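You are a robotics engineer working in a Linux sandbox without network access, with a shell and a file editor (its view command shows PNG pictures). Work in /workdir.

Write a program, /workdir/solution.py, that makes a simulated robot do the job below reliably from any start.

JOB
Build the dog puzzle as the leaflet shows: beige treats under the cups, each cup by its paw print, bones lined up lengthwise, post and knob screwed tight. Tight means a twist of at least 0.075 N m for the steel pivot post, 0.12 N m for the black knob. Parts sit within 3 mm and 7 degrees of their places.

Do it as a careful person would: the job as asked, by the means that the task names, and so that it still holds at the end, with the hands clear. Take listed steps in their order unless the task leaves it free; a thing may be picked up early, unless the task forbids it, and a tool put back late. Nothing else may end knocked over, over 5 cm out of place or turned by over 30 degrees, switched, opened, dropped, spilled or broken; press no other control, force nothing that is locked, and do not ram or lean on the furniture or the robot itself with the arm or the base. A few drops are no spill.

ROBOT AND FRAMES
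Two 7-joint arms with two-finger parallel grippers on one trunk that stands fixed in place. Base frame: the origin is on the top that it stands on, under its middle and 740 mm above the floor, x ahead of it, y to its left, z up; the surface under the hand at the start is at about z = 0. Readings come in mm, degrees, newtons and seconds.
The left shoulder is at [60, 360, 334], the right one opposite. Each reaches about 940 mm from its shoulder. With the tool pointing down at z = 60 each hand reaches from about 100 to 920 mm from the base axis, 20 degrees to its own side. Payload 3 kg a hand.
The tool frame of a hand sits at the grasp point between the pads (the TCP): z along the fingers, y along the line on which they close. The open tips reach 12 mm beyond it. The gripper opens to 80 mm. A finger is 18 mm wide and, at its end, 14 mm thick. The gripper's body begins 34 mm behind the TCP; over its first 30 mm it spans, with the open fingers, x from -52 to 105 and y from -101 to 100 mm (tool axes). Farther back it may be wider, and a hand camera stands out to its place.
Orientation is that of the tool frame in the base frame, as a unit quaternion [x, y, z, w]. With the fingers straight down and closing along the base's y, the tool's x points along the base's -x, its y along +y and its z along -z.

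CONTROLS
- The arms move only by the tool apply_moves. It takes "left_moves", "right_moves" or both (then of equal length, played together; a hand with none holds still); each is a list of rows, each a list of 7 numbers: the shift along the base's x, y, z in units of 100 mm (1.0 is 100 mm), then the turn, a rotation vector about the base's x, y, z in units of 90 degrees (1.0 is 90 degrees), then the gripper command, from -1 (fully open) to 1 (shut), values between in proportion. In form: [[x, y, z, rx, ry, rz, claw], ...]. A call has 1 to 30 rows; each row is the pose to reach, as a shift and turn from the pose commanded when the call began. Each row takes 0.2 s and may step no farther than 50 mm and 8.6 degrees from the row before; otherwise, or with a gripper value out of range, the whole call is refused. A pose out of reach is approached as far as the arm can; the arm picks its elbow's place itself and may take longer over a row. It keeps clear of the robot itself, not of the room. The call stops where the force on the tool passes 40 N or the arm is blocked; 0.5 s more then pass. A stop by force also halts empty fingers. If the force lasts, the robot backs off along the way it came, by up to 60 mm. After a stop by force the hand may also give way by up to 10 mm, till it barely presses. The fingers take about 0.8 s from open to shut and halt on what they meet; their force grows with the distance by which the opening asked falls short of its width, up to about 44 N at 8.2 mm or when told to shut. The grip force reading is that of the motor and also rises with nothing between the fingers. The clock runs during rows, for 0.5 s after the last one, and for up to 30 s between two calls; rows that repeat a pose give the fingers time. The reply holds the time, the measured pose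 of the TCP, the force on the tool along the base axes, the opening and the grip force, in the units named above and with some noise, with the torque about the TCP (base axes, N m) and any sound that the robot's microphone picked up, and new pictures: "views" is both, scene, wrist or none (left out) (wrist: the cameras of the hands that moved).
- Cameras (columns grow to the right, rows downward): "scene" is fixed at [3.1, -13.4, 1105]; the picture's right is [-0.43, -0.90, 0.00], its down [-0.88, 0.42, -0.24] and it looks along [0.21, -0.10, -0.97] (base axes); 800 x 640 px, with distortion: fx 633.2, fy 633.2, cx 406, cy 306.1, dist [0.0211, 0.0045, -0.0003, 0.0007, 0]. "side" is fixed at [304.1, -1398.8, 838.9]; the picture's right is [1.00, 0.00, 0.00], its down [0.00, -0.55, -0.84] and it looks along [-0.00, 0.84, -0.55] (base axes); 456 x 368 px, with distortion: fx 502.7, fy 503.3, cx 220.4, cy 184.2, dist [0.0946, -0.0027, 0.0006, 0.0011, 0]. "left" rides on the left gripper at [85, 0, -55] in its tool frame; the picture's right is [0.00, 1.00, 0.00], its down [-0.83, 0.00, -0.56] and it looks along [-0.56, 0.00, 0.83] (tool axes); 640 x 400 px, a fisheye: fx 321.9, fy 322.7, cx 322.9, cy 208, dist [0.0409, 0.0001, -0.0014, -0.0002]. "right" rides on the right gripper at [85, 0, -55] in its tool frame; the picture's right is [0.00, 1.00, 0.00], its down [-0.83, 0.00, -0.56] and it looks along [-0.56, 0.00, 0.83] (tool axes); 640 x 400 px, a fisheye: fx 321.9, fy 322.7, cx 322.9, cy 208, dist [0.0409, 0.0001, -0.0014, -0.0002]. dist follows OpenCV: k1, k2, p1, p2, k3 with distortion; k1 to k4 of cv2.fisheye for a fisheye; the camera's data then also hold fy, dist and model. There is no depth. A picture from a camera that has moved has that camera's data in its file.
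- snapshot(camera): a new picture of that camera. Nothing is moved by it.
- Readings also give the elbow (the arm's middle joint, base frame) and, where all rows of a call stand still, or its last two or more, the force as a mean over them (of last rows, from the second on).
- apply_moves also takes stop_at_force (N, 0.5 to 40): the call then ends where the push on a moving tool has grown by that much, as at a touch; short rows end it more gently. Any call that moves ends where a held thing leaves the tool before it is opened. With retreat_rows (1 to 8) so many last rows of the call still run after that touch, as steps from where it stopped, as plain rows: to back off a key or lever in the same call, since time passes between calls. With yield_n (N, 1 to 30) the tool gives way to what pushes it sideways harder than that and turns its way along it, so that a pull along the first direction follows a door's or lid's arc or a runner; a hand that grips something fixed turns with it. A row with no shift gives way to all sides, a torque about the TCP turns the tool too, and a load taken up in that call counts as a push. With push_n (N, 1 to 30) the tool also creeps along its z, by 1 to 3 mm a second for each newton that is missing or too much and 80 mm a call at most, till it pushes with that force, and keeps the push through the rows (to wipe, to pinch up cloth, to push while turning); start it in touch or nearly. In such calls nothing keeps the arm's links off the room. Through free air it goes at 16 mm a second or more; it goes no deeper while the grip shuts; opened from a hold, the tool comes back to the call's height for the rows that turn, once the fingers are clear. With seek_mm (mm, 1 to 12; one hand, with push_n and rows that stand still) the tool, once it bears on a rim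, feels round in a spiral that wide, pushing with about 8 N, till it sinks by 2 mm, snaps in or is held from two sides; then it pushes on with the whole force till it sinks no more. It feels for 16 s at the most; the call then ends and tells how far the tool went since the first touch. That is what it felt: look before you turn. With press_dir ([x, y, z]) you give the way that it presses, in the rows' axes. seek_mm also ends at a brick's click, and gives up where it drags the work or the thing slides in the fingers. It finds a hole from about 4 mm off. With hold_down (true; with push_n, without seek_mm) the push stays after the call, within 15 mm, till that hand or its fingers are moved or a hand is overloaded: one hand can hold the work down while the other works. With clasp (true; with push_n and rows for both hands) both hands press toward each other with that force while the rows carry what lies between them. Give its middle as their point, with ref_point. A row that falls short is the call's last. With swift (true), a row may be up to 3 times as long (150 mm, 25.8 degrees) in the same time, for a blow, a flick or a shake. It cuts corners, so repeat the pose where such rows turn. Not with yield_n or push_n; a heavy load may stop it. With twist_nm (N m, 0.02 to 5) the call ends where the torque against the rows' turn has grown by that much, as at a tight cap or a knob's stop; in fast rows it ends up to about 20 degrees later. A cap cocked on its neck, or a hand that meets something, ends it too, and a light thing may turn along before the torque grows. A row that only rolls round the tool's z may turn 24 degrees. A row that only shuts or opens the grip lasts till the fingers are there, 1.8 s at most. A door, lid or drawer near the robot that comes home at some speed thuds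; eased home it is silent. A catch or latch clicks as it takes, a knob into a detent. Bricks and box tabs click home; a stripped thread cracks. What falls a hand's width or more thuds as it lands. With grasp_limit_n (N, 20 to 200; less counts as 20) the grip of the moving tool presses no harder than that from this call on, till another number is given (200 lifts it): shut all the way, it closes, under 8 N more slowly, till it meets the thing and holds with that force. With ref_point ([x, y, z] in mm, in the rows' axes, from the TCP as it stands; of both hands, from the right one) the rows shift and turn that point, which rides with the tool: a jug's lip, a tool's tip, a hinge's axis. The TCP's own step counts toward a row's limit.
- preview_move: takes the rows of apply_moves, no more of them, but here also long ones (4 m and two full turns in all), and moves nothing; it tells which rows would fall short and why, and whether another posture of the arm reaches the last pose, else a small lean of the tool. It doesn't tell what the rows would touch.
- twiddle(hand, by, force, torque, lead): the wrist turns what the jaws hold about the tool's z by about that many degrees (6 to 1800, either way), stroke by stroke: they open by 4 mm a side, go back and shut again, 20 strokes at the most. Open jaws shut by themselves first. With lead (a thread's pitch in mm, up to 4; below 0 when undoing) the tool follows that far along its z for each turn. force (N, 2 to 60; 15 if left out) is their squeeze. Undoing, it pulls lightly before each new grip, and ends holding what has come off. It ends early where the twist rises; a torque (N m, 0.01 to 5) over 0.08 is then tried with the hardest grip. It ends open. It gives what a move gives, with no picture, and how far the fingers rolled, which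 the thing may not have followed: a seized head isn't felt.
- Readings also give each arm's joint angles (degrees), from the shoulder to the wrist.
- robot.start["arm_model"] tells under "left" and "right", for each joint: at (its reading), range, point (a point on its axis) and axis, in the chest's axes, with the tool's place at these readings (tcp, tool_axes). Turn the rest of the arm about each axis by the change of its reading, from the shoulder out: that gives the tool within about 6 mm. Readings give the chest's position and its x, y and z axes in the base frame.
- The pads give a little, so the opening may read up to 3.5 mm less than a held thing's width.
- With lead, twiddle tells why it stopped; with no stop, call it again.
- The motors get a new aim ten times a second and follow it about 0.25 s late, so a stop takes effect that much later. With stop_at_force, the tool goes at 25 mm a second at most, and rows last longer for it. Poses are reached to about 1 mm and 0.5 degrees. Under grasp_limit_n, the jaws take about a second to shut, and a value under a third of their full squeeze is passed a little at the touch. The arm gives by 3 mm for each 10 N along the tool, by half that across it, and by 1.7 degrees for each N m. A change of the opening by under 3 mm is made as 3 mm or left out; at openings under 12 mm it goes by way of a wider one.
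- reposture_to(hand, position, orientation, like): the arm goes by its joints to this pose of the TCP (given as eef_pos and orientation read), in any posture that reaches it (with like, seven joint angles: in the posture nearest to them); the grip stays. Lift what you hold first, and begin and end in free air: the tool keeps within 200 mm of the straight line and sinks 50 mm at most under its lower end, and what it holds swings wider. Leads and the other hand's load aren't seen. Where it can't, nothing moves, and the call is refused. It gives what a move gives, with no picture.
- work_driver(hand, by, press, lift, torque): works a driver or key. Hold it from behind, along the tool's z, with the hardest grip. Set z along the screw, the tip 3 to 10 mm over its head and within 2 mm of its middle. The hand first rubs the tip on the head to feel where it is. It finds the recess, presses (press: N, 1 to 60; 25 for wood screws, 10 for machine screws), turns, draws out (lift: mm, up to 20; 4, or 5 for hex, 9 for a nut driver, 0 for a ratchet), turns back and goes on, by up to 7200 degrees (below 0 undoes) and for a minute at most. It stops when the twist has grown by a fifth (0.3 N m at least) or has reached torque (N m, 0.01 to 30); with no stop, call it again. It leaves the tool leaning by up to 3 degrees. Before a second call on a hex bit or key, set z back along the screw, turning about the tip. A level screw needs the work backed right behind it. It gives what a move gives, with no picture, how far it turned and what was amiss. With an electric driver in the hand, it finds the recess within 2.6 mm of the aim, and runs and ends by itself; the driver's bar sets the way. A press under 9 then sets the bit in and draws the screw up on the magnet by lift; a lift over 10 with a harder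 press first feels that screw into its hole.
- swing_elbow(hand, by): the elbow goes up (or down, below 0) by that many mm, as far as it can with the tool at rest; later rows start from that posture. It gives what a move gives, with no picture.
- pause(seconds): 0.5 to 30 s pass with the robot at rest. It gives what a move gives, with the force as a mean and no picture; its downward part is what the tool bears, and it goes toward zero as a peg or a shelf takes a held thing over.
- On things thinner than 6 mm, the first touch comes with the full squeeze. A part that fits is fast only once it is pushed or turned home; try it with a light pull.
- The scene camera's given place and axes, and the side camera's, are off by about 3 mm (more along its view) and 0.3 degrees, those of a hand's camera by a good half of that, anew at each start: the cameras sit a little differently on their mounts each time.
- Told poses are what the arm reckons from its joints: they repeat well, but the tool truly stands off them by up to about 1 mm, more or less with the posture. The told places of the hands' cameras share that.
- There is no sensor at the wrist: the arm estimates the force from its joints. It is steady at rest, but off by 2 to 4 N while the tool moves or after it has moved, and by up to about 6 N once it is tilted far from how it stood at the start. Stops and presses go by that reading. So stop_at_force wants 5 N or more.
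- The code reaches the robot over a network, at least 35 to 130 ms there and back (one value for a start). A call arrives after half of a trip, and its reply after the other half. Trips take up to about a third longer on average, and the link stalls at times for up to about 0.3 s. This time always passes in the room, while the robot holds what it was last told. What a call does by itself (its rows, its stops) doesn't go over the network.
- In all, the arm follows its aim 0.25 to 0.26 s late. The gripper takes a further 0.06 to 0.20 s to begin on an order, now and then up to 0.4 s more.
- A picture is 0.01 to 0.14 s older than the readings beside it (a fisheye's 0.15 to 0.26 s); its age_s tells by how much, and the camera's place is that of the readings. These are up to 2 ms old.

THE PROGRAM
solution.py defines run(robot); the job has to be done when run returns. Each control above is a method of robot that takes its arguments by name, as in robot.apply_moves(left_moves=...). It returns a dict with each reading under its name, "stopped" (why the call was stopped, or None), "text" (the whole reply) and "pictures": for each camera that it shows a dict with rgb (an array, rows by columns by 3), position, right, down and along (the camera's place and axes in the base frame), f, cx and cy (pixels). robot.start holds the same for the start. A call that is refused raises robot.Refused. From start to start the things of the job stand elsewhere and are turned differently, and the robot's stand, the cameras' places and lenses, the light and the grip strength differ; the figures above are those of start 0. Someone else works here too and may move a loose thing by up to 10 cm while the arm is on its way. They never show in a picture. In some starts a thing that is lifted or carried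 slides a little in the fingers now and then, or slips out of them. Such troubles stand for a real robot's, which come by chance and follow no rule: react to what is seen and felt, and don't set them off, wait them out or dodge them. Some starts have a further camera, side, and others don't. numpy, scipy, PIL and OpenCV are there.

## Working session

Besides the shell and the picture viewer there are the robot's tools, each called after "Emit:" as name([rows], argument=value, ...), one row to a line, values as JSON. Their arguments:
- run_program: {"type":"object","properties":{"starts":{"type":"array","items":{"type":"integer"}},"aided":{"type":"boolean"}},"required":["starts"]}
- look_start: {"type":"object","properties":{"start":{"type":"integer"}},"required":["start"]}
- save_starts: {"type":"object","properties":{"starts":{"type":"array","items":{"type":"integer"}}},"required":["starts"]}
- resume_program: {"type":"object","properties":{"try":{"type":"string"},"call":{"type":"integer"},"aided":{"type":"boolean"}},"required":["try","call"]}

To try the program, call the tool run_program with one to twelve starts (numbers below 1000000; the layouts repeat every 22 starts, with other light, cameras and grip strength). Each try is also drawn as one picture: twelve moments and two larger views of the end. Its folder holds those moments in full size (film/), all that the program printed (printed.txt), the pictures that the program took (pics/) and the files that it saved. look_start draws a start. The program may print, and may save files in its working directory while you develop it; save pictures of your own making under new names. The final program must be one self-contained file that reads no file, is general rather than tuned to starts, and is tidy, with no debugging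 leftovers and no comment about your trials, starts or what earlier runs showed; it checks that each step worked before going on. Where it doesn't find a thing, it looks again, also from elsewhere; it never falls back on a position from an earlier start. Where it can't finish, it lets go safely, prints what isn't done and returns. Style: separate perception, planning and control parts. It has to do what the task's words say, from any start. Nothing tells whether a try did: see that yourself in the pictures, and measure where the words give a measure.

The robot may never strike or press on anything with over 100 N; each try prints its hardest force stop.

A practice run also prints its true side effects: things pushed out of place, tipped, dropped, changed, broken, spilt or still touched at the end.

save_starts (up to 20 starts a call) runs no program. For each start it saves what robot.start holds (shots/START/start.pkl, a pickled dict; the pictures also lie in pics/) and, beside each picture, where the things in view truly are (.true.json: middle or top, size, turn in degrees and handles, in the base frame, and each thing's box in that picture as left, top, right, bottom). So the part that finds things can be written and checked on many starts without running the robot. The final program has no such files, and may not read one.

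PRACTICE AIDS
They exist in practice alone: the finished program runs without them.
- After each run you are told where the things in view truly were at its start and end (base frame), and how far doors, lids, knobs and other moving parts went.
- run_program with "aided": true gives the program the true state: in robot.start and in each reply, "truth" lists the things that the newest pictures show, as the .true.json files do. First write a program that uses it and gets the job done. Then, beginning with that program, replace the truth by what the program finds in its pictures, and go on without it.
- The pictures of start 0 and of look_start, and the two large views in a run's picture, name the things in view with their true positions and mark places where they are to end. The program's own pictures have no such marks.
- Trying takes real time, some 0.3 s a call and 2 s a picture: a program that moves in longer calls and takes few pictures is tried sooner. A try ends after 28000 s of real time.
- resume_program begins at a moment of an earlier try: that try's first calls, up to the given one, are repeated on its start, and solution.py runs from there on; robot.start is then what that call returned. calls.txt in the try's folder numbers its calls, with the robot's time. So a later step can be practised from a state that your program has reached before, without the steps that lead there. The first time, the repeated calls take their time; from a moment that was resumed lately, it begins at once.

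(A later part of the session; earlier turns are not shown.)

Emit:
run_program(starts=[1036,1037,1038,1039,1040,1041,1042,1043,1044,1045,1046,1047])

```text
start 1036: the program ran to its end; ended at 934 s after 371 calls; force stops 0; side effects: none; picture: runs/067_start1036/film.png
truly, at the start (base frame, mm): puzzle board middle [279.0, -247.0, 15.0], turned 91.0 degrees; beige dog treat middle [111.0, -55.0, 8.0], turned -96.0 degrees; red hiding cup middle [360.0, 124.0, 26.0], turned -100.0 degrees; beige dog treat middle [244.0, 24.0, 8.0], turned -138.0 degrees; blue hiding cup middle [168.0, 211.0, 26.0], turned -144.0 degrees; beige dog treat middle [362.0, -37.0, 8.0], turned 51.0 degrees; yellow hiding cup middle [435.0, -133.0, 26.0], turned -155.0 degrees; beige dog treat middle [240.0, 87.0, 8.0], turned 164.0 degrees; green hiding cup middle [510.0, 154.0, 26.0], turned -95.0 degrees; orange treat bone middle [193.0, -550.0, 11.0], turned 144.0 degrees; brown dog treat middle [472.0, -49.0, 8.0], turned -97.0 degrees; brown dog treat middle [389.0, 56.0, 8.0], turned 118.0 degrees; teal treat bone middle [341.0, -534.0, 11.0], turned 91.0 degrees; brown dog treat middle [414.0, -24.0, 8.0], turned 94.0 degrees; brown dog treat middle [563.0, -15.0, 8.0], turned 42.0 degrees; white cover bone middle [429.0, -485.0, 8.0], turned -91.0 degrees
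truly, at the end (base frame, mm): puzzle board middle [279.0, -247.0, 15.0], turned 91.0 degrees; red hiding cup middle [323.0, -368.0, 49.0], turned -40.0 degrees; beige dog treat middle [320.0, -124.0, 22.0], turned -167.0 degrees; blue hiding cup middle [238.0, -370.0, 49.0], turned -38.0 degrees; beige dog treat middle [322.0, -369.0, 22.0], turned 96.0 degrees; yellow hiding cup middle [320.0, -125.0, 49.0], turned -154.0 degrees; beige dog treat middle [236.0, -125.0, 22.0], turned -165.0 degrees; green hiding cup middle [236.0, -126.0, 49.0], turned -169.0 degrees; orange treat bone middle [279.0, -247.0, 56.0], turned -89.0 degrees; brown dog treat middle [280.0, -198.0, 57.0], turned -162.0 degrees; brown dog treat middle [280.0, -298.0, 77.0], turned 118.0 degrees; teal treat bone middle [279.0, -247.0, 76.0], turned -89.0 degrees; brown dog treat middle [281.0, -297.0, 56.0], turned 50.0 degrees; brown dog treat middle [277.0, -196.0, 78.0], turned 28.0 degrees; white cover bone middle [279.0, -247.0, 94.0], turned 91.0 degrees; grey spacer middle [279.0, -247.0, 38.0], turned -85.0 degrees
the collar isn't between the fingers

start 1037: the program ran to its end; ended at 920 s after 367 calls; force stops 0; side effects: none; picture: runs/067_start1037/film.png
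truly, at the start (base frame, mm): puzzle board middle [300.0, -184.0, 15.0], turned -86.0 degrees; beige dog treat middle [152.0, -88.0, 8.0], turned -67.0 degrees; red hiding cup middle [340.0, 177.0, 26.0], turned -107.0 degrees; beige dog treat middle [244.0, 110.0, 8.0], turned -151.0 degrees; blue hiding cup middle [152.0, 61.0, 26.0], turned 170.0 degrees; beige dog treat middle [247.0, 17.0, 8.0], turned -94.0 degrees; yellow hiding cup middle [497.0, -90.0, 26.0], turned -1.0 degrees; beige dog treat middle [402.0, 63.0, 8.0], turned -94.0 degrees; green hiding cup middle [374.0, 283.0, 26.0], turned 7.0 degrees; orange treat bone middle [217.0, -517.0, 11.0], turned 116.0 degrees; brown dog treat middle [426.0, 18.0, 8.0], turned -92.0 degrees; brown dog treat middle [454.0, 93.0, 8.0], turned 54.0 degrees; teal treat bone middle [337.0, -463.0, 11.0], turned -100.0 degrees; brown dog treat middle [594.0, -65.0, 8.0], turned 139.0 degrees; brown dog treat middle [554.0, 4.0, 8.0], turned -53.0 degrees; white cover bone middle [432.0, -505.0, 8.0], turned -87.0 degrees
truly, at the end (base frame, mm): puzzle board middle [300.0, -184.0, 15.0], turned -86.0 degrees; beige dog treat middle [267.0, -309.0, 22.0], turned -62.0 degrees; red hiding cup middle [249.0, -65.0, 49.0], turned -178.0 degrees; beige dog treat middle [351.0, -302.0, 22.0], turned -102.0 degrees; blue hiding cup middle [332.0, -59.0, 49.0], turned 114.0 degrees; beige dog treat middle [251.0, -66.0, 22.0], turned -89.0 degrees; yellow hiding cup middle [267.0, -310.0, 49.0], turned -41.0 degrees; beige dog treat middle [333.0, -59.0, 22.0], turned -105.0 degrees; green hiding cup middle [351.0, -303.0, 49.0], turned -15.0 degrees; orange treat bone middle [300.0, -184.0, 56.0], turned -86.0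 degrees; brown dog treat middle [296.0, -134.0, 57.0], turned -148.0 degrees; brown dog treat middle [297.0, -134.0, 78.0], turned -1.0 degrees; teal treat bone middle [301.0, -184.0, 76.0], turned 95.0 degrees; brown dog treat middle [303.0, -234.0, 56.0], turned -172.0 degrees; brown dog treat middle [305.0, -236.0, 77.0], turned -69.0 degrees; white cover bone middle [301.0, -184.0, 94.0], turned 94.0 degrees
the left arm was stopped: stopped (left hand): the held thing left the tool; the commanded pose is now the measured one

start 1038: the program ran to its end; ended at 1061 s after 412 calls; force stops 0; side effects: none; picture: runs/067_start1038/film.png
truly, at the start (base frame, mm): puzzle board middle [257.0, 181.0, 15.0], turned 89.0 degrees; beige dog treat middle [188.0, 377.0, 8.0], turned 138.0 degrees; red hiding cup middle [318.0, 570.0, 26.0], turned -77.0 degrees; beige dog treat middle [149.0, 477.0, 8.0], turned -141.0 degrees; blue hiding cup middle [132.0, 587.0, 26.0], turned 16.0 degrees; beige dog treat middle [241.0, 419.0, 8.0], turned -47.0 degrees; yellow hiding cup middle [425.0, 359.0, 26.0], turned -111.0 degrees; beige dog treat middle [283.0, 481.0, 8.0], turned -108.0 degrees; green hiding cup middle [532.0, 568.0, 26.0], turned 165.0 degrees; orange treat bone middle [210.0, -105.0, 11.0], turned 80.0 degrees; brown dog treat middle [357.0, 391.0, 8.0], turned -80.0 degrees; brown dog treat middle [356.0, 439.0, 8.0], turned 144.0 degrees; teal treat bone middle [305.0, -137.0, 11.0], turned -98.0 degrees; brown dog treat middle [516.0, 343.0, 8.0], turned 75.0 degrees; brown dog treat middle [452.0, 542.0, 8.0], turned -93.0 degrees; white cover bone middle [434.0, -200.0, 8.0], turned -31.0 degrees
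truly, at the end (base frame, mm): puzzle board middle [256.0, 181.0, 15.0], turned 89.0 degrees; beige dog treat middle [216.0, 303.0, 22.0], turned 63.0 degrees; red hiding cup middle [297.0, 58.0, 49.0], turned -149.0 degrees; beige dog treat middle [300.0, 302.0, 22.0], turned -119.0 degrees; blue hiding cup middle [213.0, 60.0, 49.0], turned -89.0 degrees; beige dog treat middle [213.0, 60.0, 22.0], turned 28.0 degrees; yellow hiding cup middle [300.0, 302.0, 49.0], turned -67.0 degrees; beige dog treat middle [297.0, 58.0, 22.0], turned -124.0 degrees; green hiding cup middle [216.0, 304.0, 49.0], turned -166.0 degrees; orange treat bone middle [257.0, 181.0, 56.0], turned 89.0 degrees; brown dog treat middle [256.0, 129.0, 56.0], turned -53.0 degrees; brown dog treat middle [258.0, 231.0, 57.0], turned -39.0 degrees; teal treat bone middle [256.0, 180.0, 77.0], turned -91.0 degrees; brown dog treat middle [255.0, 129.0, 77.0], turned 133.0 degrees; brown dog treat middle [257.0, 232.0, 78.0], turned -167.0 degrees; white cover bone middle [257.0, 181.0, 95.0], turned 89.0 degrees
the red cup isn't between the fingers

start 1039: the program ran to its end; ended at 924 s after 363 calls; force stops 0; side effects: none; picture: runs/067_start1039/film.png
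truly, at the start (base frame, mm): puzzle board middle [260.0, -185.0, 15.0], turned -84.0 degrees; beige dog treat middle [117.0, -33.0, 8.0], turned -7.0 degrees; red hiding cup middle [320.0, 203.0, 26.0], turned -80.0 degrees; beige dog treat middle [256.0, 107.0, 8.0], turned -122.0 degrees; blue hiding cup middle [124.0, 177.0, 26.0], turned -170.0 degrees; beige dog treat middle [247.0, 36.0, 8.0], turned -60.0 degrees; yellow hiding cup middle [436.0, -138.0, 26.0], turned 71.0 degrees; beige dog treat middle [320.0, 67.0, 8.0], turned -111.0 degrees; green hiding cup middle [478.0, 161.0, 26.0], turned -162.0 degrees; orange treat bone middle [207.0, -457.0, 11.0], turned -39.0 degrees; brown dog treat middle [355.0, 15.0, 8.0], turned -90.0 degrees; brown dog treat middle [310.0, 122.0, 8.0], turned -110.0 degrees; teal treat bone middle [334.0, -447.0, 11.0], turned -95.0 degrees; brown dog treat middle [527.0, -35.0, 8.0], turned 14.0 degrees; brown dog treat middle [481.0, 68.0, 8.0], turned -64.0 degrees; white cover bone middle [405.0, -633.0, 8.0], turned -33.0 degrees
truly, at the end (base frame, mm): puzzle board middle [259.0, -185.0, 15.0], turned -83.0 degrees; red hiding cup middle [205.0, -69.0, 49.0], turned -61.0 degrees; beige dog treat middle [315.0, -301.0, 22.0], turned -86.0 degrees; blue hiding cup middle [288.0, -59.0, 49.0], turned -149.0 degrees; beige dog treat middle [288.0, -58.0, 22.0], turned -68.0 degrees; yellow hiding cup middle [232.0, -311.0, 49.0], turned 3.0 degrees; beige dog treat middle [232.0, -311.0, 22.0], turned 151.0 degrees; green hiding cup middle [316.0, -301.0, 49.0], turned 100.0 degrees; orange treat bone middle [260.0, -185.0, 56.0], turned 96.0 degrees; brown dog treat middle [255.0, -133.0, 57.0], turned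 -144.0 degrees; brown dog treat middle [254.0, -134.0, 78.0], turned -119.0 degrees; teal treat bone middle [260.0, -185.0, 77.0], turned 96.0 degrees; brown dog treat middle [265.0, -235.0, 56.0], turned 65.0 degrees; brown dog treat middle [265.0, -235.0, 77.0], turned -73.0 degrees; white cover bone middle [260.0, -185.0, 95.0], turned 96.0 degrees; grey spacer middle [260.0, -185.0, 38.0], turned -89.0 degrees
the red cup isn't between the fingers

start 1040: the program ran to its end; ended at 913 s after 365 calls; force stops 0; side effects: none; picture: runs/067_start1040/film.png
truly, at the start (base frame, mm): puzzle board middle [285.0, -228.0, 15.0], turned -80.0 degrees; beige dog treat middle [180.0, 18.0, 8.0], turned -89.0 degrees; red hiding cup middle [328.0, 164.0, 26.0], turned -161.0 degrees; beige dog treat middle [372.0, -23.0, 8.0], turned 85.0 degrees; blue hiding cup middle [184.0, 182.0, 26.0], turned -113.0 degrees; beige dog treat middle [383.0, 45.0, 8.0], turned -89.0 degrees; yellow hiding cup middle [442.0, -249.0, 26.0], turned -15.0 degrees; beige dog treat middle [256.0, 15.0, 8.0], turned -114.0 degrees; green hiding cup middle [413.0, 233.0, 26.0], turned 114.0 degrees; orange treat bone middle [111.0, -509.0, 11.0], turned -126.0 degrees; brown dog treat middle [436.0, -24.0, 8.0], turned -36.0 degrees; brown dog treat middle [342.0, 100.0, 8.0], turned -99.0 degrees; teal treat bone middle [286.0, -523.0, 11.0], turned -99.0 degrees; brown dog treat middle [487.0, -176.0, 8.0], turned 107.0 degrees; brown dog treat middle [477.0, 27.0, 8.0], turned 28.0 degrees; white cover bone middle [452.0, -482.0, 8.0], turned 24.0 degrees
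truly, at the end (base frame, mm): puzzle board middle [285.0, -228.0, 15.0], turned -80.0 degrees; beige dog treat middle [263.0, -356.0, 22.0], turned -64.0 degrees; red hiding cup middle [222.0, -115.0, 49.0], turned -167.0 degrees; beige dog treat middle [306.0, -101.0, 22.0], turned 65.0 degrees; blue hiding cup middle [305.0, -101.0, 49.0], turned -103.0 degrees; beige dog treat middle [346.0, -342.0, 22.0], turned -49.0 degrees; yellow hiding cup middle [263.0, -356.0, 49.0], turned -51.0 degrees; beige dog treat middle [222.0, -115.0, 22.0], turned -105.0 degrees; green hiding cup middle [346.0, -341.0, 49.0], turned 139.0 degrees; orange treat bone middle [284.0, -228.0, 56.0], turned 100.0 degrees; brown dog treat middle [292.0, -277.0, 56.0], turned 34.0 degrees; brown dog treat middle [277.0, -177.0, 78.0], turned -89.0 degrees; teal treat bone middle [285.0, -227.0, 77.0], turned 100.0 degrees; brown dog treat middle [276.0, -179.0, 57.0], turned 56.0 degrees; brown dog treat middle [294.0, -277.0, 77.0], turned 23.0 degrees; white cover bone middle [285.0, -229.0, 95.0], turned 100.0 degrees

start 1041: the program ran to its end; ended at 896 s after 367 calls; force stops 0; side effects: none; picture: runs/067_start1041/film.png
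truly, at the start (base frame, mm): puzzle board middle [286.0, -121.0, 15.0], turned -83.0 degrees; beige dog treat middle [206.0, 158.0, 8.0], turned 178.0 degrees; red hiding cup middle [319.0, 326.0, 26.0], turned -21.0 degrees; beige dog treat middle [250.0, 235.0, 8.0], turned -174.0 degrees; blue hiding cup middle [148.0, 216.0, 26.0], turned 173.0 degrees; beige dog treat middle [291.0, 84.0, 8.0], turned -115.0 degrees; yellow hiding cup middle [440.0, -27.0, 26.0], turned -77.0 degrees; beige dog treat middle [431.0, 74.0, 8.0], turned -73.0 degrees; green hiding cup middle [528.0, 230.0, 26.0], turned -138.0 degrees; orange treat bone middle [181.0, -475.0, 11.0], turned 162.0 degrees; brown dog treat middle [241.0, 111.0, 8.0], turned -89.0 degrees; brown dog treat middle [344.0, 96.0, 8.0], turned -101.0 degrees; teal treat bone middle [340.0, -443.0, 11.0], turned -100.0 degrees; brown dog treat middle [496.0, 132.0, 8.0], turned 174.0 degrees; brown dog treat middle [300.0, 205.0, 8.0], turned -55.0 degrees; white cover bone middle [435.0, -436.0, 8.0], turned 85.0 degrees
truly, at the end (base frame, mm): puzzle board middle [285.0, -120.0, 15.0], turned -83.0 degrees; beige dog treat middle [259.0, -246.0, 22.0], turned -100.0 degrees; red hiding cup middle [230.0, -4.0, 49.0], turned 47.0 degrees; beige dog treat middle [342.0, -236.0, 22.0], turned -152.0 degrees; blue hiding cup middle [313.0, 7.0, 49.0], turned 165.0 degrees; beige dog treat middle [230.0, -3.0, 22.0], turned -107.0 degrees; yellow hiding cup middle [257.0, -246.0, 49.0], turned -131.0 degrees; beige dog treat middle [313.0, 7.0, 22.0], turned -50.0 degrees; green hiding cup middle [341.0, -236.0, 49.0], turned 139.0 degrees; orange treat bone middle [285.0, -120.0, 56.0], turned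 -83.0 degrees; brown dog treat middle [291.0, -170.0, 56.0], turned -158.0 degrees; brown dog treat middle [279.0, -69.0, 57.0], turned 131.0 degrees; teal treat bone middle [286.0, -120.0, 77.0], turned 97.0 degrees; brown dog treat middle [291.0, -169.0, 77.0], turned 106.0 degrees; brown dog treat middle [280.0, -69.0, 78.0], turned -110.0 degrees; white cover bone middle [285.0, -120.0, 95.0], turned 97.0 degrees

start 1042: the program ran to its end; ended at 918 s after 363 calls; force stops 0; side effects: none; picture: runs/067_start1042/film.png
truly, at the start (base frame, mm): puzzle board middle [261.0, -222.0, 15.0], turned -87.0 degrees; beige dog treat middle [155.0, -20.0, 8.0], turned -15.0 degrees; red hiding cup middle [296.0, 145.0, 26.0], turned -104.0 degrees; beige dog treat middle [69.0, 73.0, 8.0], turned 148.0 degrees; blue hiding cup middle [81.0, 172.0, 26.0], turned -95.0 degrees; beige dog treat middle [283.0, 5.0, 8.0], turned 163.0 degrees; yellow hiding cup middle [427.0, -130.0, 26.0], turned 96.0 degrees; beige dog treat middle [322.0, 75.0, 8.0], turned -73.0 degrees; green hiding cup middle [603.0, 137.0, 26.0], turned -62.0 degrees; orange treat bone middle [191.0, -523.0, 11.0], turned -68.0 degrees; brown dog treat middle [338.0, 13.0, 8.0], turned -105.0 degrees; brown dog treat middle [361.0, 169.0, 8.0], turned 0.0 degrees; teal treat bone middle [315.0, -519.0, 11.0], turned -101.0 degrees; brown dog treat middle [584.0, -35.0, 8.0], turned 115.0 degrees; brown dog treat middle [458.0, 82.0, 8.0], turned -113.0 degrees; white cover bone middle [473.0, -504.0, 8.0], turned -67.0 degrees
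truly, at the end (base frame, mm): puzzle board middle [258.0, -221.0, 15.0], turned -87.0 degrees; red hiding cup middle [209.0, -101.0, 49.0], turned -56.0 degrees; blue hiding cup middle [293.0, -97.0, 49.0], turned -48.0 degrees; beige dog treat middle [295.0, -97.0, 22.0], turned 153.0 degrees; yellow hiding cup middle [223.0, -345.0, 49.0], turned 40.0 degrees; beige dog treat middle [223.0, -345.0, 22.0], turned 141.0 degrees; green hiding cup middle [307.0, -341.0, 49.0], turned -74.0 degrees; orange treat bone middle [258.0, -221.0, 56.0], turned 94.0 degrees; brown dog treat middle [256.0, -170.0, 56.0], turned -178.0 degrees; brown dog treat middle [259.0, -272.0, 78.0], turned 2.0 degrees; teal treat bone middle [257.0, -222.0, 77.0], turned 93.0 degrees; brown dog treat middle [263.0, -271.0, 57.0], turned 165.0 degrees; brown dog treat middle [254.0, -171.0, 77.0], turned -128.0 degrees; white cover bone middle [257.0, -221.0, 95.0], turned -87.0 degrees; grey spacer middle [257.0, -221.0, 38.0], turned -41.0 degrees; brass collar middle [257.0, -222.0, 110.0], turned 129.0 degrees
the spacer isn't between the fingers

start 1043: the program ran to its end; ended at 966 s after 383 calls; force stops 0; side effects: none; picture: runs/067_start1043/film.png
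truly, at the start (base frame, mm): puzzle board middle [284.0, 186.0, 15.0], turned 96.0 degrees; beige dog treat middle [165.0, 387.0, 8.0], turned -107.0 degrees; red hiding cup middle [351.0, 670.0, 26.0], turned 18.0 degrees; beige dog treat middle [314.0, 522.0, 8.0], turned 87.0 degrees; blue hiding cup middle [211.0, 555.0, 26.0], turned -111.0 degrees; beige dog treat middle [272.0, 395.0, 8.0], turned 32.0 degrees; yellow hiding cup middle [463.0, 346.0, 26.0], turned 100.0 degrees; beige dog treat middle [239.0, 448.0, 8.0], turned -70.0 degrees; green hiding cup middle [595.0, 529.0, 26.0], turned -156.0 degrees; orange treat bone middle [122.0, -106.0, 11.0], turned -98.0 degrees; brown dog treat middle [381.0, 392.0, 8.0], turned -105.0 degrees; brown dog treat middle [438.0, 451.0, 8.0], turned 166.0 degrees; teal treat bone middle [322.0, -114.0, 11.0], turned -111.0 degrees; brown dog treat middle [501.0, 463.0, 8.0], turned -94.0 degrees; brown dog treat middle [324.0, 441.0, 8.0], turned 28.0 degrees; white cover bone middle [431.0, -178.0, 8.0], turned -79.0 degrees
truly, at the end (base frame, mm): puzzle board middle [284.0, 186.0, 15.0], turned 96.0 degrees; beige dog treat middle [230.0, 302.0, 22.0], turned -52.0 degrees; red hiding cup middle [338.0, 68.0, 49.0], turned -110.0 degrees; beige dog treat middle [339.0, 70.0, 22.0], turned -87.0 degrees; blue hiding cup middle [255.0, 60.0, 49.0], turned -120.0 degrees; beige dog treat middle [255.0, 61.0, 22.0], turned -66.0 degrees; yellow hiding cup middle [314.0, 311.0, 49.0], turned -170.0 degrees; beige dog treat middle [313.0, 312.0, 22.0], turned -50.0 degrees; green hiding cup middle [229.0, 303.0, 49.0], turned -120.0 degrees; orange treat bone middle [285.0, 186.0, 56.0], turned -85.0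 degrees; brown dog treat middle [289.0, 133.0, 56.0], turned -84.0 degrees; brown dog treat middle [289.0, 135.0, 77.0], turned 110.0 degrees; teal treat bone middle [284.0, 186.0, 77.0], turned -84.0 degrees; brown dog treat middle [279.0, 236.0, 78.0], turned -44.0 degrees; brown dog treat middle [281.0, 235.0, 57.0], turned -115.0 degrees; white cover bone middle [285.0, 186.0, 95.0], turned -84.0 degrees

start 1044: the program ran to its end; ended at 821 s after 331 calls; force stops 0; side effects: none; picture: runs/067_start1044/film.png
truly, at the start (base frame, mm): puzzle board middle [305.0, -10.0, 15.0], turned -90.0 degrees; beige dog treat middle [201.0, 206.0, 8.0], turned -42.0 degrees; red hiding cup middle [332.0, 444.0, 26.0], turned -38.0 degrees; beige dog treat middle [215.0, 321.0, 8.0], turned 99.0 degrees; blue hiding cup middle [88.0, 210.0, 26.0], turned 8.0 degrees; beige dog treat middle [325.0, 244.0, 8.0], turned -16.0 degrees; yellow hiding cup middle [588.0, 141.0, 26.0], turned -73.0 degrees; beige dog treat middle [302.0, 360.0, 8.0], turned -121.0 degrees; green hiding cup middle [402.0, 318.0, 26.0], turned -161.0 degrees; orange treat bone middle [192.0, -226.0, 11.0], turned -175.0 degrees; brown dog treat middle [403.0, 208.0, 8.0], turned 80.0 degrees; brown dog treat middle [330.0, 292.0, 8.0], turned 160.0 degrees; teal treat bone middle [281.0, -347.0, 11.0], turned 166.0 degrees; brown dog treat middle [501.0, 189.0, 8.0], turned 121.0 degrees; brown dog treat middle [576.0, 216.0, 8.0], turned 162.0 degrees; white cover bone middle [440.0, -314.0, 8.0], turned -106.0 degrees
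truly, at the end (base frame, mm): puzzle board middle [305.0, -10.0, 15.0], turned -90.0 degrees; beige dog treat middle [263.0, -132.0, 22.0], turned 4.0 degrees; red hiding cup middle [263.0, 112.0, 49.0], turned -8.0 degrees; beige dog treat middle [347.0, -132.0, 22.0], turned 84.0 degrees; blue hiding cup middle [347.0, 112.0, 49.0], turned -22.0 degrees; beige dog treat middle [261.0, 113.0, 22.0], turned -17.0 degrees; yellow hiding cup middle [263.0, -131.0, 49.0], turned -163.0 degrees; beige dog treat middle [348.0, 112.0, 22.0], turned -179.0 degrees; green hiding cup middle [347.0, -131.0, 49.0], turned -176.0 degrees; orange treat bone middle [304.0, -10.0, 56.0], turned -90.0 degrees; brown dog treat middle [304.0, 41.0, 57.0], turned 82.0 degrees; brown dog treat middle [304.0, 41.0, 78.0], turned 101.0 degrees; teal treat bone middle [305.0, -10.0, 77.0], turned 90.0 degrees; brown dog treat middle [304.0, -60.0, 57.0], turned -163.0 degrees; brown dog treat middle [305.0, -60.0, 78.0], turned 103.0 degrees; white cover bone middle [305.0, -10.0, 94.0], turned -90.0 degrees

start 1045: the program ran to its end; ended at 908 s after 375 calls; force stops 1, the hardest at 40 N; side effects: none; picture: runs/067_start1045/film.png
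truly, at the start (base frame, mm): puzzle board middle [298.0, -208.0, 15.0], turned -91.0 degrees; beige dog treat middle [131.0, -45.0, 8.0], turned 70.0 degrees; red hiding cup middle [331.0, 187.0, 26.0], turned 28.0 degrees; beige dog treat middle [43.0, 71.0, 8.0], turned 13.0 degrees; blue hiding cup middle [222.0, 123.0, 26.0], turned 39.0 degrees; beige dog treat middle [169.0, 9.0, 8.0], turned -104.0 degrees; yellow hiding cup middle [438.0, -132.0, 26.0], turned -46.0 degrees; beige dog treat middle [222.0, 7.0, 8.0], turned -148.0 degrees; green hiding cup middle [519.0, 124.0, 26.0], turned -27.0 degrees; orange treat bone middle [189.0, -471.0, 11.0], turned 33.0 degrees; brown dog treat middle [432.0, -61.0, 8.0], turned -31.0 degrees; brown dog treat middle [475.0, 38.0, 8.0], turned 127.0 degrees; teal treat bone middle [314.0, -533.0, 11.0], turned -95.0 degrees; brown dog treat middle [327.0, 52.0, 8.0], turned -77.0 degrees; brown dog treat middle [366.0, 108.0, 8.0], turned -92.0 degrees; white cover bone middle [441.0, -531.0, 8.0], turned -77.0 degrees
truly, at the end (base frame, mm): puzzle board middle [297.0, -207.0, 15.0], turned -91.0 degrees; beige dog treat middle [254.0, -329.0, 22.0], turned 100.0 degrees; red hiding cup middle [257.0, -84.0, 49.0], turned 57.0 degrees; beige dog treat middle [338.0, -330.0, 22.0], turned -3.0 degrees; blue hiding cup middle [342.0, -86.0, 49.0], turned 24.0 degrees; beige dog treat middle [341.0, -85.0, 22.0], turned -54.0 degrees; yellow hiding cup middle [254.0, -329.0, 49.0], turned -106.0 degrees; beige dog treat middle [255.0, -85.0, 22.0], turned -162.0 degrees; green hiding cup middle [338.0, -330.0, 49.0], turned -118.0 degrees; orange treat bone middle [297.0, -207.0, 56.0], turned -90.0 degrees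; brown dog treat middle [298.0, -157.0, 57.0], turned -76.0 degrees; brown dog treat middle [297.0, -158.0, 78.0], turned 112.0 degrees; teal treat bone middle [297.0, -208.0, 76.0], turned 89.0 degrees; brown dog treat middle [297.0, -257.0, 56.0], turned -1.0 degrees; brown dog treat middle [296.0, -258.0, 77.0], turned -171.0 degrees; white cover bone middle [298.0, -207.0, 94.0], turned -90.0 degrees

start 1046: the program ran to its end; ended at 1446 s after 560 calls; force stops 0; side effects: none; picture: runs/067_start1046/film.png
truly, at the start (base frame, mm): puzzle board middle [305.0, 190.0, 15.0], turned -90.0 degrees; beige dog treat middle [177.0, 327.0, 8.0], turned -55.0 degrees; red hiding cup middle [348.0, 604.0, 26.0], turned 112.0 degrees; beige dog treat middle [195.0, 508.0, 8.0], turned -141.0 degrees; blue hiding cup middle [231.0, 593.0, 26.0], turned 146.0 degrees; beige dog treat middle [283.0, 460.0, 8.0], turned -82.0 degrees; yellow hiding cup middle [472.0, 282.0, 26.0], turned -12.0 degrees; beige dog treat middle [224.0, 425.0, 8.0], turned -110.0 degrees; green hiding cup middle [473.0, 597.0, 26.0], turned -95.0 degrees; orange treat bone middle [157.0, -70.0, 11.0], turned -21.0 degrees; brown dog treat middle [416.0, 398.0, 8.0], turned 157.0 degrees; brown dog treat middle [344.0, 521.0, 8.0], turned 135.0 degrees; teal treat bone middle [288.0, -92.0, 11.0], turned -90.0 degrees; brown dog treat middle [581.0, 287.0, 8.0], turned 101.0 degrees; brown dog treat middle [473.0, 397.0, 8.0], turned -77.0 degrees; white cover bone middle [455.0, -165.0, 8.0], turned 81.0 degrees
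truly, at the end (base frame, mm): puzzle board middle [305.0, 189.0, 15.0], turned -90.0 degrees; beige dog treat middle [348.0, 66.0, 22.0], turned -68.0 degrees; red hiding cup middle [263.0, 312.0, 49.0], turned 127.0 degrees; beige dog treat middle [347.0, 311.0, 22.0], turned -126.0 degrees; blue hiding cup middle [347.0, 311.0, 49.0], turned 101.0 degrees; beige dog treat middle [263.0, 310.0, 22.0], turned 54.0 degrees; yellow hiding cup middle [422.0, 296.0, 19.0], turned 65.0 degrees; beige dog treat middle [264.0, 67.0, 22.0], turned -50.0 degrees; green hiding cup middle [348.0, 67.0, 49.0], turned 115.0 degrees; orange treat bone middle [305.0, 189.0, 56.0], turned -91.0 degrees; brown dog treat middle [306.0, 240.0, 57.0], turned 153.0 degrees; brown dog treat middle [305.0, 138.0, 77.0], turned 45.0 degrees; teal treat bone middle [305.0, 189.0, 77.0], turned -90.0 degrees; brown dog treat middle [305.0, 139.0, 56.0], turned -168.0 degrees; white cover bone middle [305.0, 189.0, 95.0], turned 90.0 degrees; grey spacer middle [305.0, 189.0, 38.0], turned 153.0 degrees
the left arm was stopped: stopped (left hand): the held thing left the tool; the commanded pose is now the measured one
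no arm can take the yellow cup where it lies
no arm can take the yellow cup where it lies
no arm can take the yellow cup where it lies
no arm can take the yellow cup where it lies
no arm can take the yellow cup where it lies

start 1047: the program ran to its end; ended at 868 s after 360 calls; force stops 0; side effects: none; picture: runs/067_start1047/film.png
truly, at the start (base frame, mm): puzzle board middle [322.0, -186.0, 15.0], turned -93.0 degrees; beige dog treat middle [141.0, -50.0, 8.0], turned 20.0 degrees; red hiding cup middle [286.0, 228.0, 26.0], turned 21.0 degrees; beige dog treat middle [135.0, 15.0, 8.0], turned 130.0 degrees; blue hiding cup middle [166.0, 183.0, 26.0], turned 71.0 degrees; beige dog treat middle [299.0, 31.0, 8.0], turned -111.0 degrees; yellow hiding cup middle [566.0, -92.0, 26.0], turned 136.0 degrees; beige dog treat middle [228.0, 27.0, 8.0], turned -43.0 degrees; green hiding cup middle [444.0, 173.0, 26.0], turned 94.0 degrees; orange treat bone middle [199.0, -496.0, 11.0], turned -44.0 degrees; brown dog treat middle [402.0, 43.0, 8.0], turned -117.0 degrees; brown dog treat middle [356.0, 117.0, 8.0], turned -29.0 degrees; teal treat bone middle [326.0, -488.0, 11.0], turned -96.0 degrees; brown dog treat middle [564.0, 12.0, 8.0], turned 146.0 degrees; brown dog treat middle [469.0, 86.0, 8.0], turned -1.0 degrees; white cover bone middle [428.0, -506.0, 8.0], turned 101.0 degrees
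truly, at the end (base frame, mm): puzzle board middle [321.0, -186.0, 15.0], turned -93.0 degrees; beige dog treat middle [273.0, -306.0, 22.0], turned 108.0 degrees; red hiding cup middle [287.0, -62.0, 49.0], turned 47.0 degrees; beige dog treat middle [355.0, -309.0, 22.0], turned -144.0 degrees; blue hiding cup middle [371.0, -66.0, 49.0], turned 87.0 degrees; beige dog treat middle [287.0, -60.0, 22.0], turned -127.0 degrees; yellow hiding cup middle [272.0, -305.0, 49.0], turned 103.0 degrees; beige dog treat middle [372.0, -66.0, 22.0], turned -76.0 degrees; green hiding cup middle [355.0, -310.0, 49.0], turned 120.0 degrees; orange treat bone middle [322.0, -185.0, 56.0], turned 86.0 degrees; brown dog treat middle [325.0, -134.0, 56.0], turned -121.0 degrees; brown dog treat middle [325.0, -134.0, 77.0], turned -91.0 degrees; teal treat bone middle [322.0, -185.0, 77.0], turned 87.0 degrees; brown dog treat middle [318.0, -235.0, 57.0], turned 113.0 degrees; brown dog treat middle [318.0, -236.0, 78.0], turned -4.0 degrees; white cover bone middle [321.0, -186.0, 95.0], turned 87.0 degrees
the blue cup isn't between the fingers
```

```bash
cd /workdir; ls runs | tail -20; cat runs/067_start1046/log.txt | cut -c1-220 | head -80; echo; grep -n stopped runs/067_start1045/log.txt | cut -c1-250
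```

```text
066_start1028
066_start1029
066_start1030
066_start1031
066_start1032
066_start1033
066_start1034
066_start1035
067_start1036
067_start1037
067_start1038
067_start1039
067_start1040
067_start1041
067_start1042
067_start1043
067_start1044
067_start1045
067_start1046
067_start1047
#11 t27 calib left [-0.2 0.9 4.1 -0.1 0.0 0.0] 0.95 [304.9 190.1 0.0] -89.98
#19 t44 calib right [-0.0 -0.2 0.0 -0.1 0.0 0.0] 0.98 [304.4 189.8 -0.0] -89.99
#19 t44 STEP 0 beige treat
#19 t44 plan beige treat [280.4 460.6 0.0] right 11.69 -105.00 Grip(width=25, pitch=-24, offset=0.0, side=0.0, skew=0.0, tip=0.0, wall=False) [54.5 71.8 36.9 56.4 -48.7 39.5 -160.6] 45.01 direct
#22 t68 seen [281.7 459.9 0.0] 0.68 1.47 False
#23 t68    pv: right hand would fall short: row 1 (row 1: the arm would meet the robot's body; short by 22.0 mm and 0.0 degrees; no clear posture reaches the last pose from here)
#23 t68 plan beige treat [281.7 459.9 0.0] right 11.63 -90.00 Grip(width=25, pitch=-24, offset=0.0, side=0.0, skew=0.0, tip=0.0, wall=False) [53.8 72.0 36.6 56.2 -38.3 38.4 -183.2] 45.01 direct
#25 t75 seen [281.7 459.9 0.0] 0.74 0.05 False
#27 t80 bottom [282.4 459.8 0.6] 0.71 1.00 [-7.2 0.4 16.4]
#28 t82 grip 22.40 17.20
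#35 t94 held [0.5 0.0 0.1] [-0.0 0.8 -0.0] 0.92 0.73 22.40
#35 t94 base board [-0.1 0.5 -0.4] 0.04 0.98 0.74
#38 t100 lower False 0.37 [-0.6 -1.1 0.4] [0.7 -0.7 2.8]
#41 t104 base board [-0.1 -0.3 -0.4] 0.02 0.98 0.75
#41 t104 rest beige treat [-1.1 -1.6 2.1] 0.00 0.65 1.00
#41 t104 STEP 1 beige treat
#41 t104 plan beige treat [194.2 507.8 0.0] left 22.16 30.00 Grip(width=25, pitch=-38, offset=0.0, side=0.0, skew=0.0, tip=0.0, wall=False) [-44.3 -3.5 2.1 166.5 -9.1 54.7 -4.5] 45.06 direct
#46 t116 seen [194.2 507.9 0.0] 0.61 0.11 False
#48 t121 bottom [193.9 507.7 1.6] 0.85 1.00 [-10.2 0.3 13.8]
#49 t122 grip 22.40 17.90
#53 t128 held [0.2 0.4 -1.9] [-0.1 0.3 0.0] 0.84 0.79 22.40
#53 t128 base board [0.2 -0.1 -0.1] -0.09 0.98 0.69
#56 t134 lower False -0.20 [-0.2 0.3 -0.2] [0.6 0.1 -0.6]
#59 t137 base board [-0.0 -0.2 -0.2] -0.00 0.98 0.74
#59 t137 rest beige treat [-1.1 -0.5 2.6] 0.00 0.47 1.00
#59 t137 STEP 2 beige treat
#59 t137 plan beige treat [223.6 425.1 0.0] right 13.31 -30.00 Grip(width=25, pitch=-24, offset=0.0, side=0.0, skew=0.0, tip=0.0, wall=False) [74.3 63.6 -0.7 56.0 28.6 57.7 89.1] 29.97 direct
#63 t149 seen [223.3 425.0 0.0] 0.71 0.27 False
#65 t154 bottom [223.1 425.0 1.0] 0.90 1.00 [-7.3 0.1 16.8]
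#66 t156 grip 22.40 17.40
#70 t163 held [-0.0 0.3 0.6] [-0.1 0.2 0.0] 0.81 0.74 22.40
#70 t163 base board [-0.4 -0.0 0.3] 0.05 0.85 0.53
#73 t168 lower False 0.09 [0.1 -0.1 0.1] [-0.3 -0.5 2.0]
#76 t172 base board [-0.1 -0.1 0.0] -0.01 0.86 0.54
#76 t172 rest beige treat [-0.3 -0.3 2.0] 0.00 0.61 1.00
#76 t172 STEP 3 beige treat
#76 t172 plan yellow cup [470.1 282.9 0.0] right 12.24 105.00 Grip(width=22, pitch=30, offset=0, side=0.0, skew=0.0, tip=0.0, wall=False) [57.2 45.8 -2.6 86.7 44.8 35.4 -83.7] 165.00 [187.6 324.1 24.0]
#78 t185 seen [471.1 282.0 0.0] 0.73 1.30 False
#80 t189 bottom [471.0 282.3 -0.3] 0.74 1.00 [23.6 0.5 41.3]
#81 t191 grip 20.80 31.80
#85 t196 held [-0.2 0.5 -0.2] [-0.4 -0.5 0.0] 0.76 0.87 20.80
#86 t196 rake [175.9 327.2 0.0] 0.70 [188.7 324.3 71.8] [193.8 266.7 50.3] 0.00
#94 t212 held [-0.5 0.0 0.1] [-0.1 0.4 -0.0] 0.73 0.88 20.80
#96 t217 lower False -1.13 [0.2 0.7 -1.1] [0.4 -1.1 3.0]
#99 t221 plan beige treat [191.5 274.5 0.0] right 15.13 165.00 Grip(width=25, pitch=8, offset=0.0, side=0.0, skew=0.0, tip=0.0, wall=False) [40.0 45.1 40.3 103.6 -28.8 43.3 -72.0] 150.00 direct
#101 t227 seen [192.3 270.9 0.0] 0.62 3.64 False
#103 t232 bottom [192.6 270.7 0.7] 1.00 0.23 [3.2 -0.0 16.6]
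#104 t234 grip 22.40 17.30
#108 t240 held [-0.8 -0.2 -0.3] [0.1 -0.6 -0.0] 0.87 0.68 22.40
#108 t240 base board [-0.1 0.5 -0.3] -0.02 0.93 0.84
#111 t245 lower False 0.39 [-0.1 1.1 0.4] [1.5 -0.9 0.4]
#114 t249 base board [0.1 -0.0 -0.4] 0.02 0.95 0.95
#114 t249 rest beige treat [1.8 -1.0 2.0] 0.00 0.81 1.00
#114 t249 STEP 4 red cup
#114 t249 plan red cup [347.1 603.9 0.0] left 14.36 -30.00 Grip(width=22, pitch=-45, offset=0.0, side=0.0, skew=0.0, tip=0.0, wall=False) [-27.2 10.1 1.5 142.8 -41.1 63.5 -24.7] -15.00 direct
#118 t259 seen [347.7 604.2 0.0] 0.65 0.76 False
#120 t263 bottom [347.9 604.2 0.6] 0.85 0.89 [-33.4 0.0 33.1]
#121 t265 grip 21.00 32.20
#125 t270 held [-0.2 0.3 -1.7] [-0.1 0.6 0.0] 0.80 0.69 21.00
#125 t270 base board [0.1 0.6 0.2] -0.01 0.91 0.32
#128 t276 lower True -1.16 [0.7 0.5 -1.2] [2.2 2.3 1.4]
#131 t280 base board [-0.2 -0.1 0.0] -0.04 0.90 0.34
#131 t280 rest red cup [0.6 0.5 -1.3] 0.00 0.78 1.00
#131 t280 STEP 5 blue cup
#131 t280 plan blue cup [230.2 593.8 0.0] left 7.67 45.00 Grip(width=22, pitch=-24, offset=0.0, side=0.0, skew=0.0, tip=0.0, wall=False) [-53.2 -5.8 0.7 159.9 -3.9 49.8 -4.4] -0.05 direct
#133 t286 seen [230.5 592.9 0.0] 0.61 0.88 False
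#135 t290 bottom [230.5 593.0 -0.0] 0.82 0.90 [-19.0 0.2 43.5]
#136 t292 grip 20.80 32.10
#140 t298 held [0.4 0.6 -0.6] [0.0 -0.1 -0.0] 0.80 0.74 20.80
#140 t298 base board [0.7 -0.1 -0.3] 0.05 0.94 0.84
#143 t304 lower True -1.29 [0.6 -0.0 -1.3] [1.3 -0.1 0.8]
#146 t308 base board [-0.1 -0.2 -0.1] -0.01 0.94 0.88
#146 t308 rest blue cup [-0.1 -0.3 -0.4] 0.00 0.62 1.00
#146 t308 STEP 6 yellow cup
#146 t308 plan yellow cup [471.7 282.1 0.0] left 2.79 15.00 Grip(width=22, pitch=-8, offset=0.0, side=0.0, skew=0.0, tip=0.0, wall=False) [11.9 4.9 -1.8 147.9 6.3 34.6 19.7] -75.01 direct
#148 t312 seen [472.1 281.9 0.0] 0.65 0.44 False
#150 t316 bottom [472.0 282.1 -0.2] 0.80 0.95 [-6.5 0.5 46.2]
#151 t318 grip 20.80 31.70
#154 t322 SLIP reposture_to left [417.0 184.4 130.6] from [471.6 281.8 121.3] w 0.00
#154 t322 PRINT the left arm was stopped: stopped (left hand): the held thing left the tool; the commanded pose is now the measured one

113:#204 t458    stopped: stopped in row 1 (left hand): the force on the tool passed its limit at 40 N (the readings are from after the stop); the commanded pose is now the measured one
```

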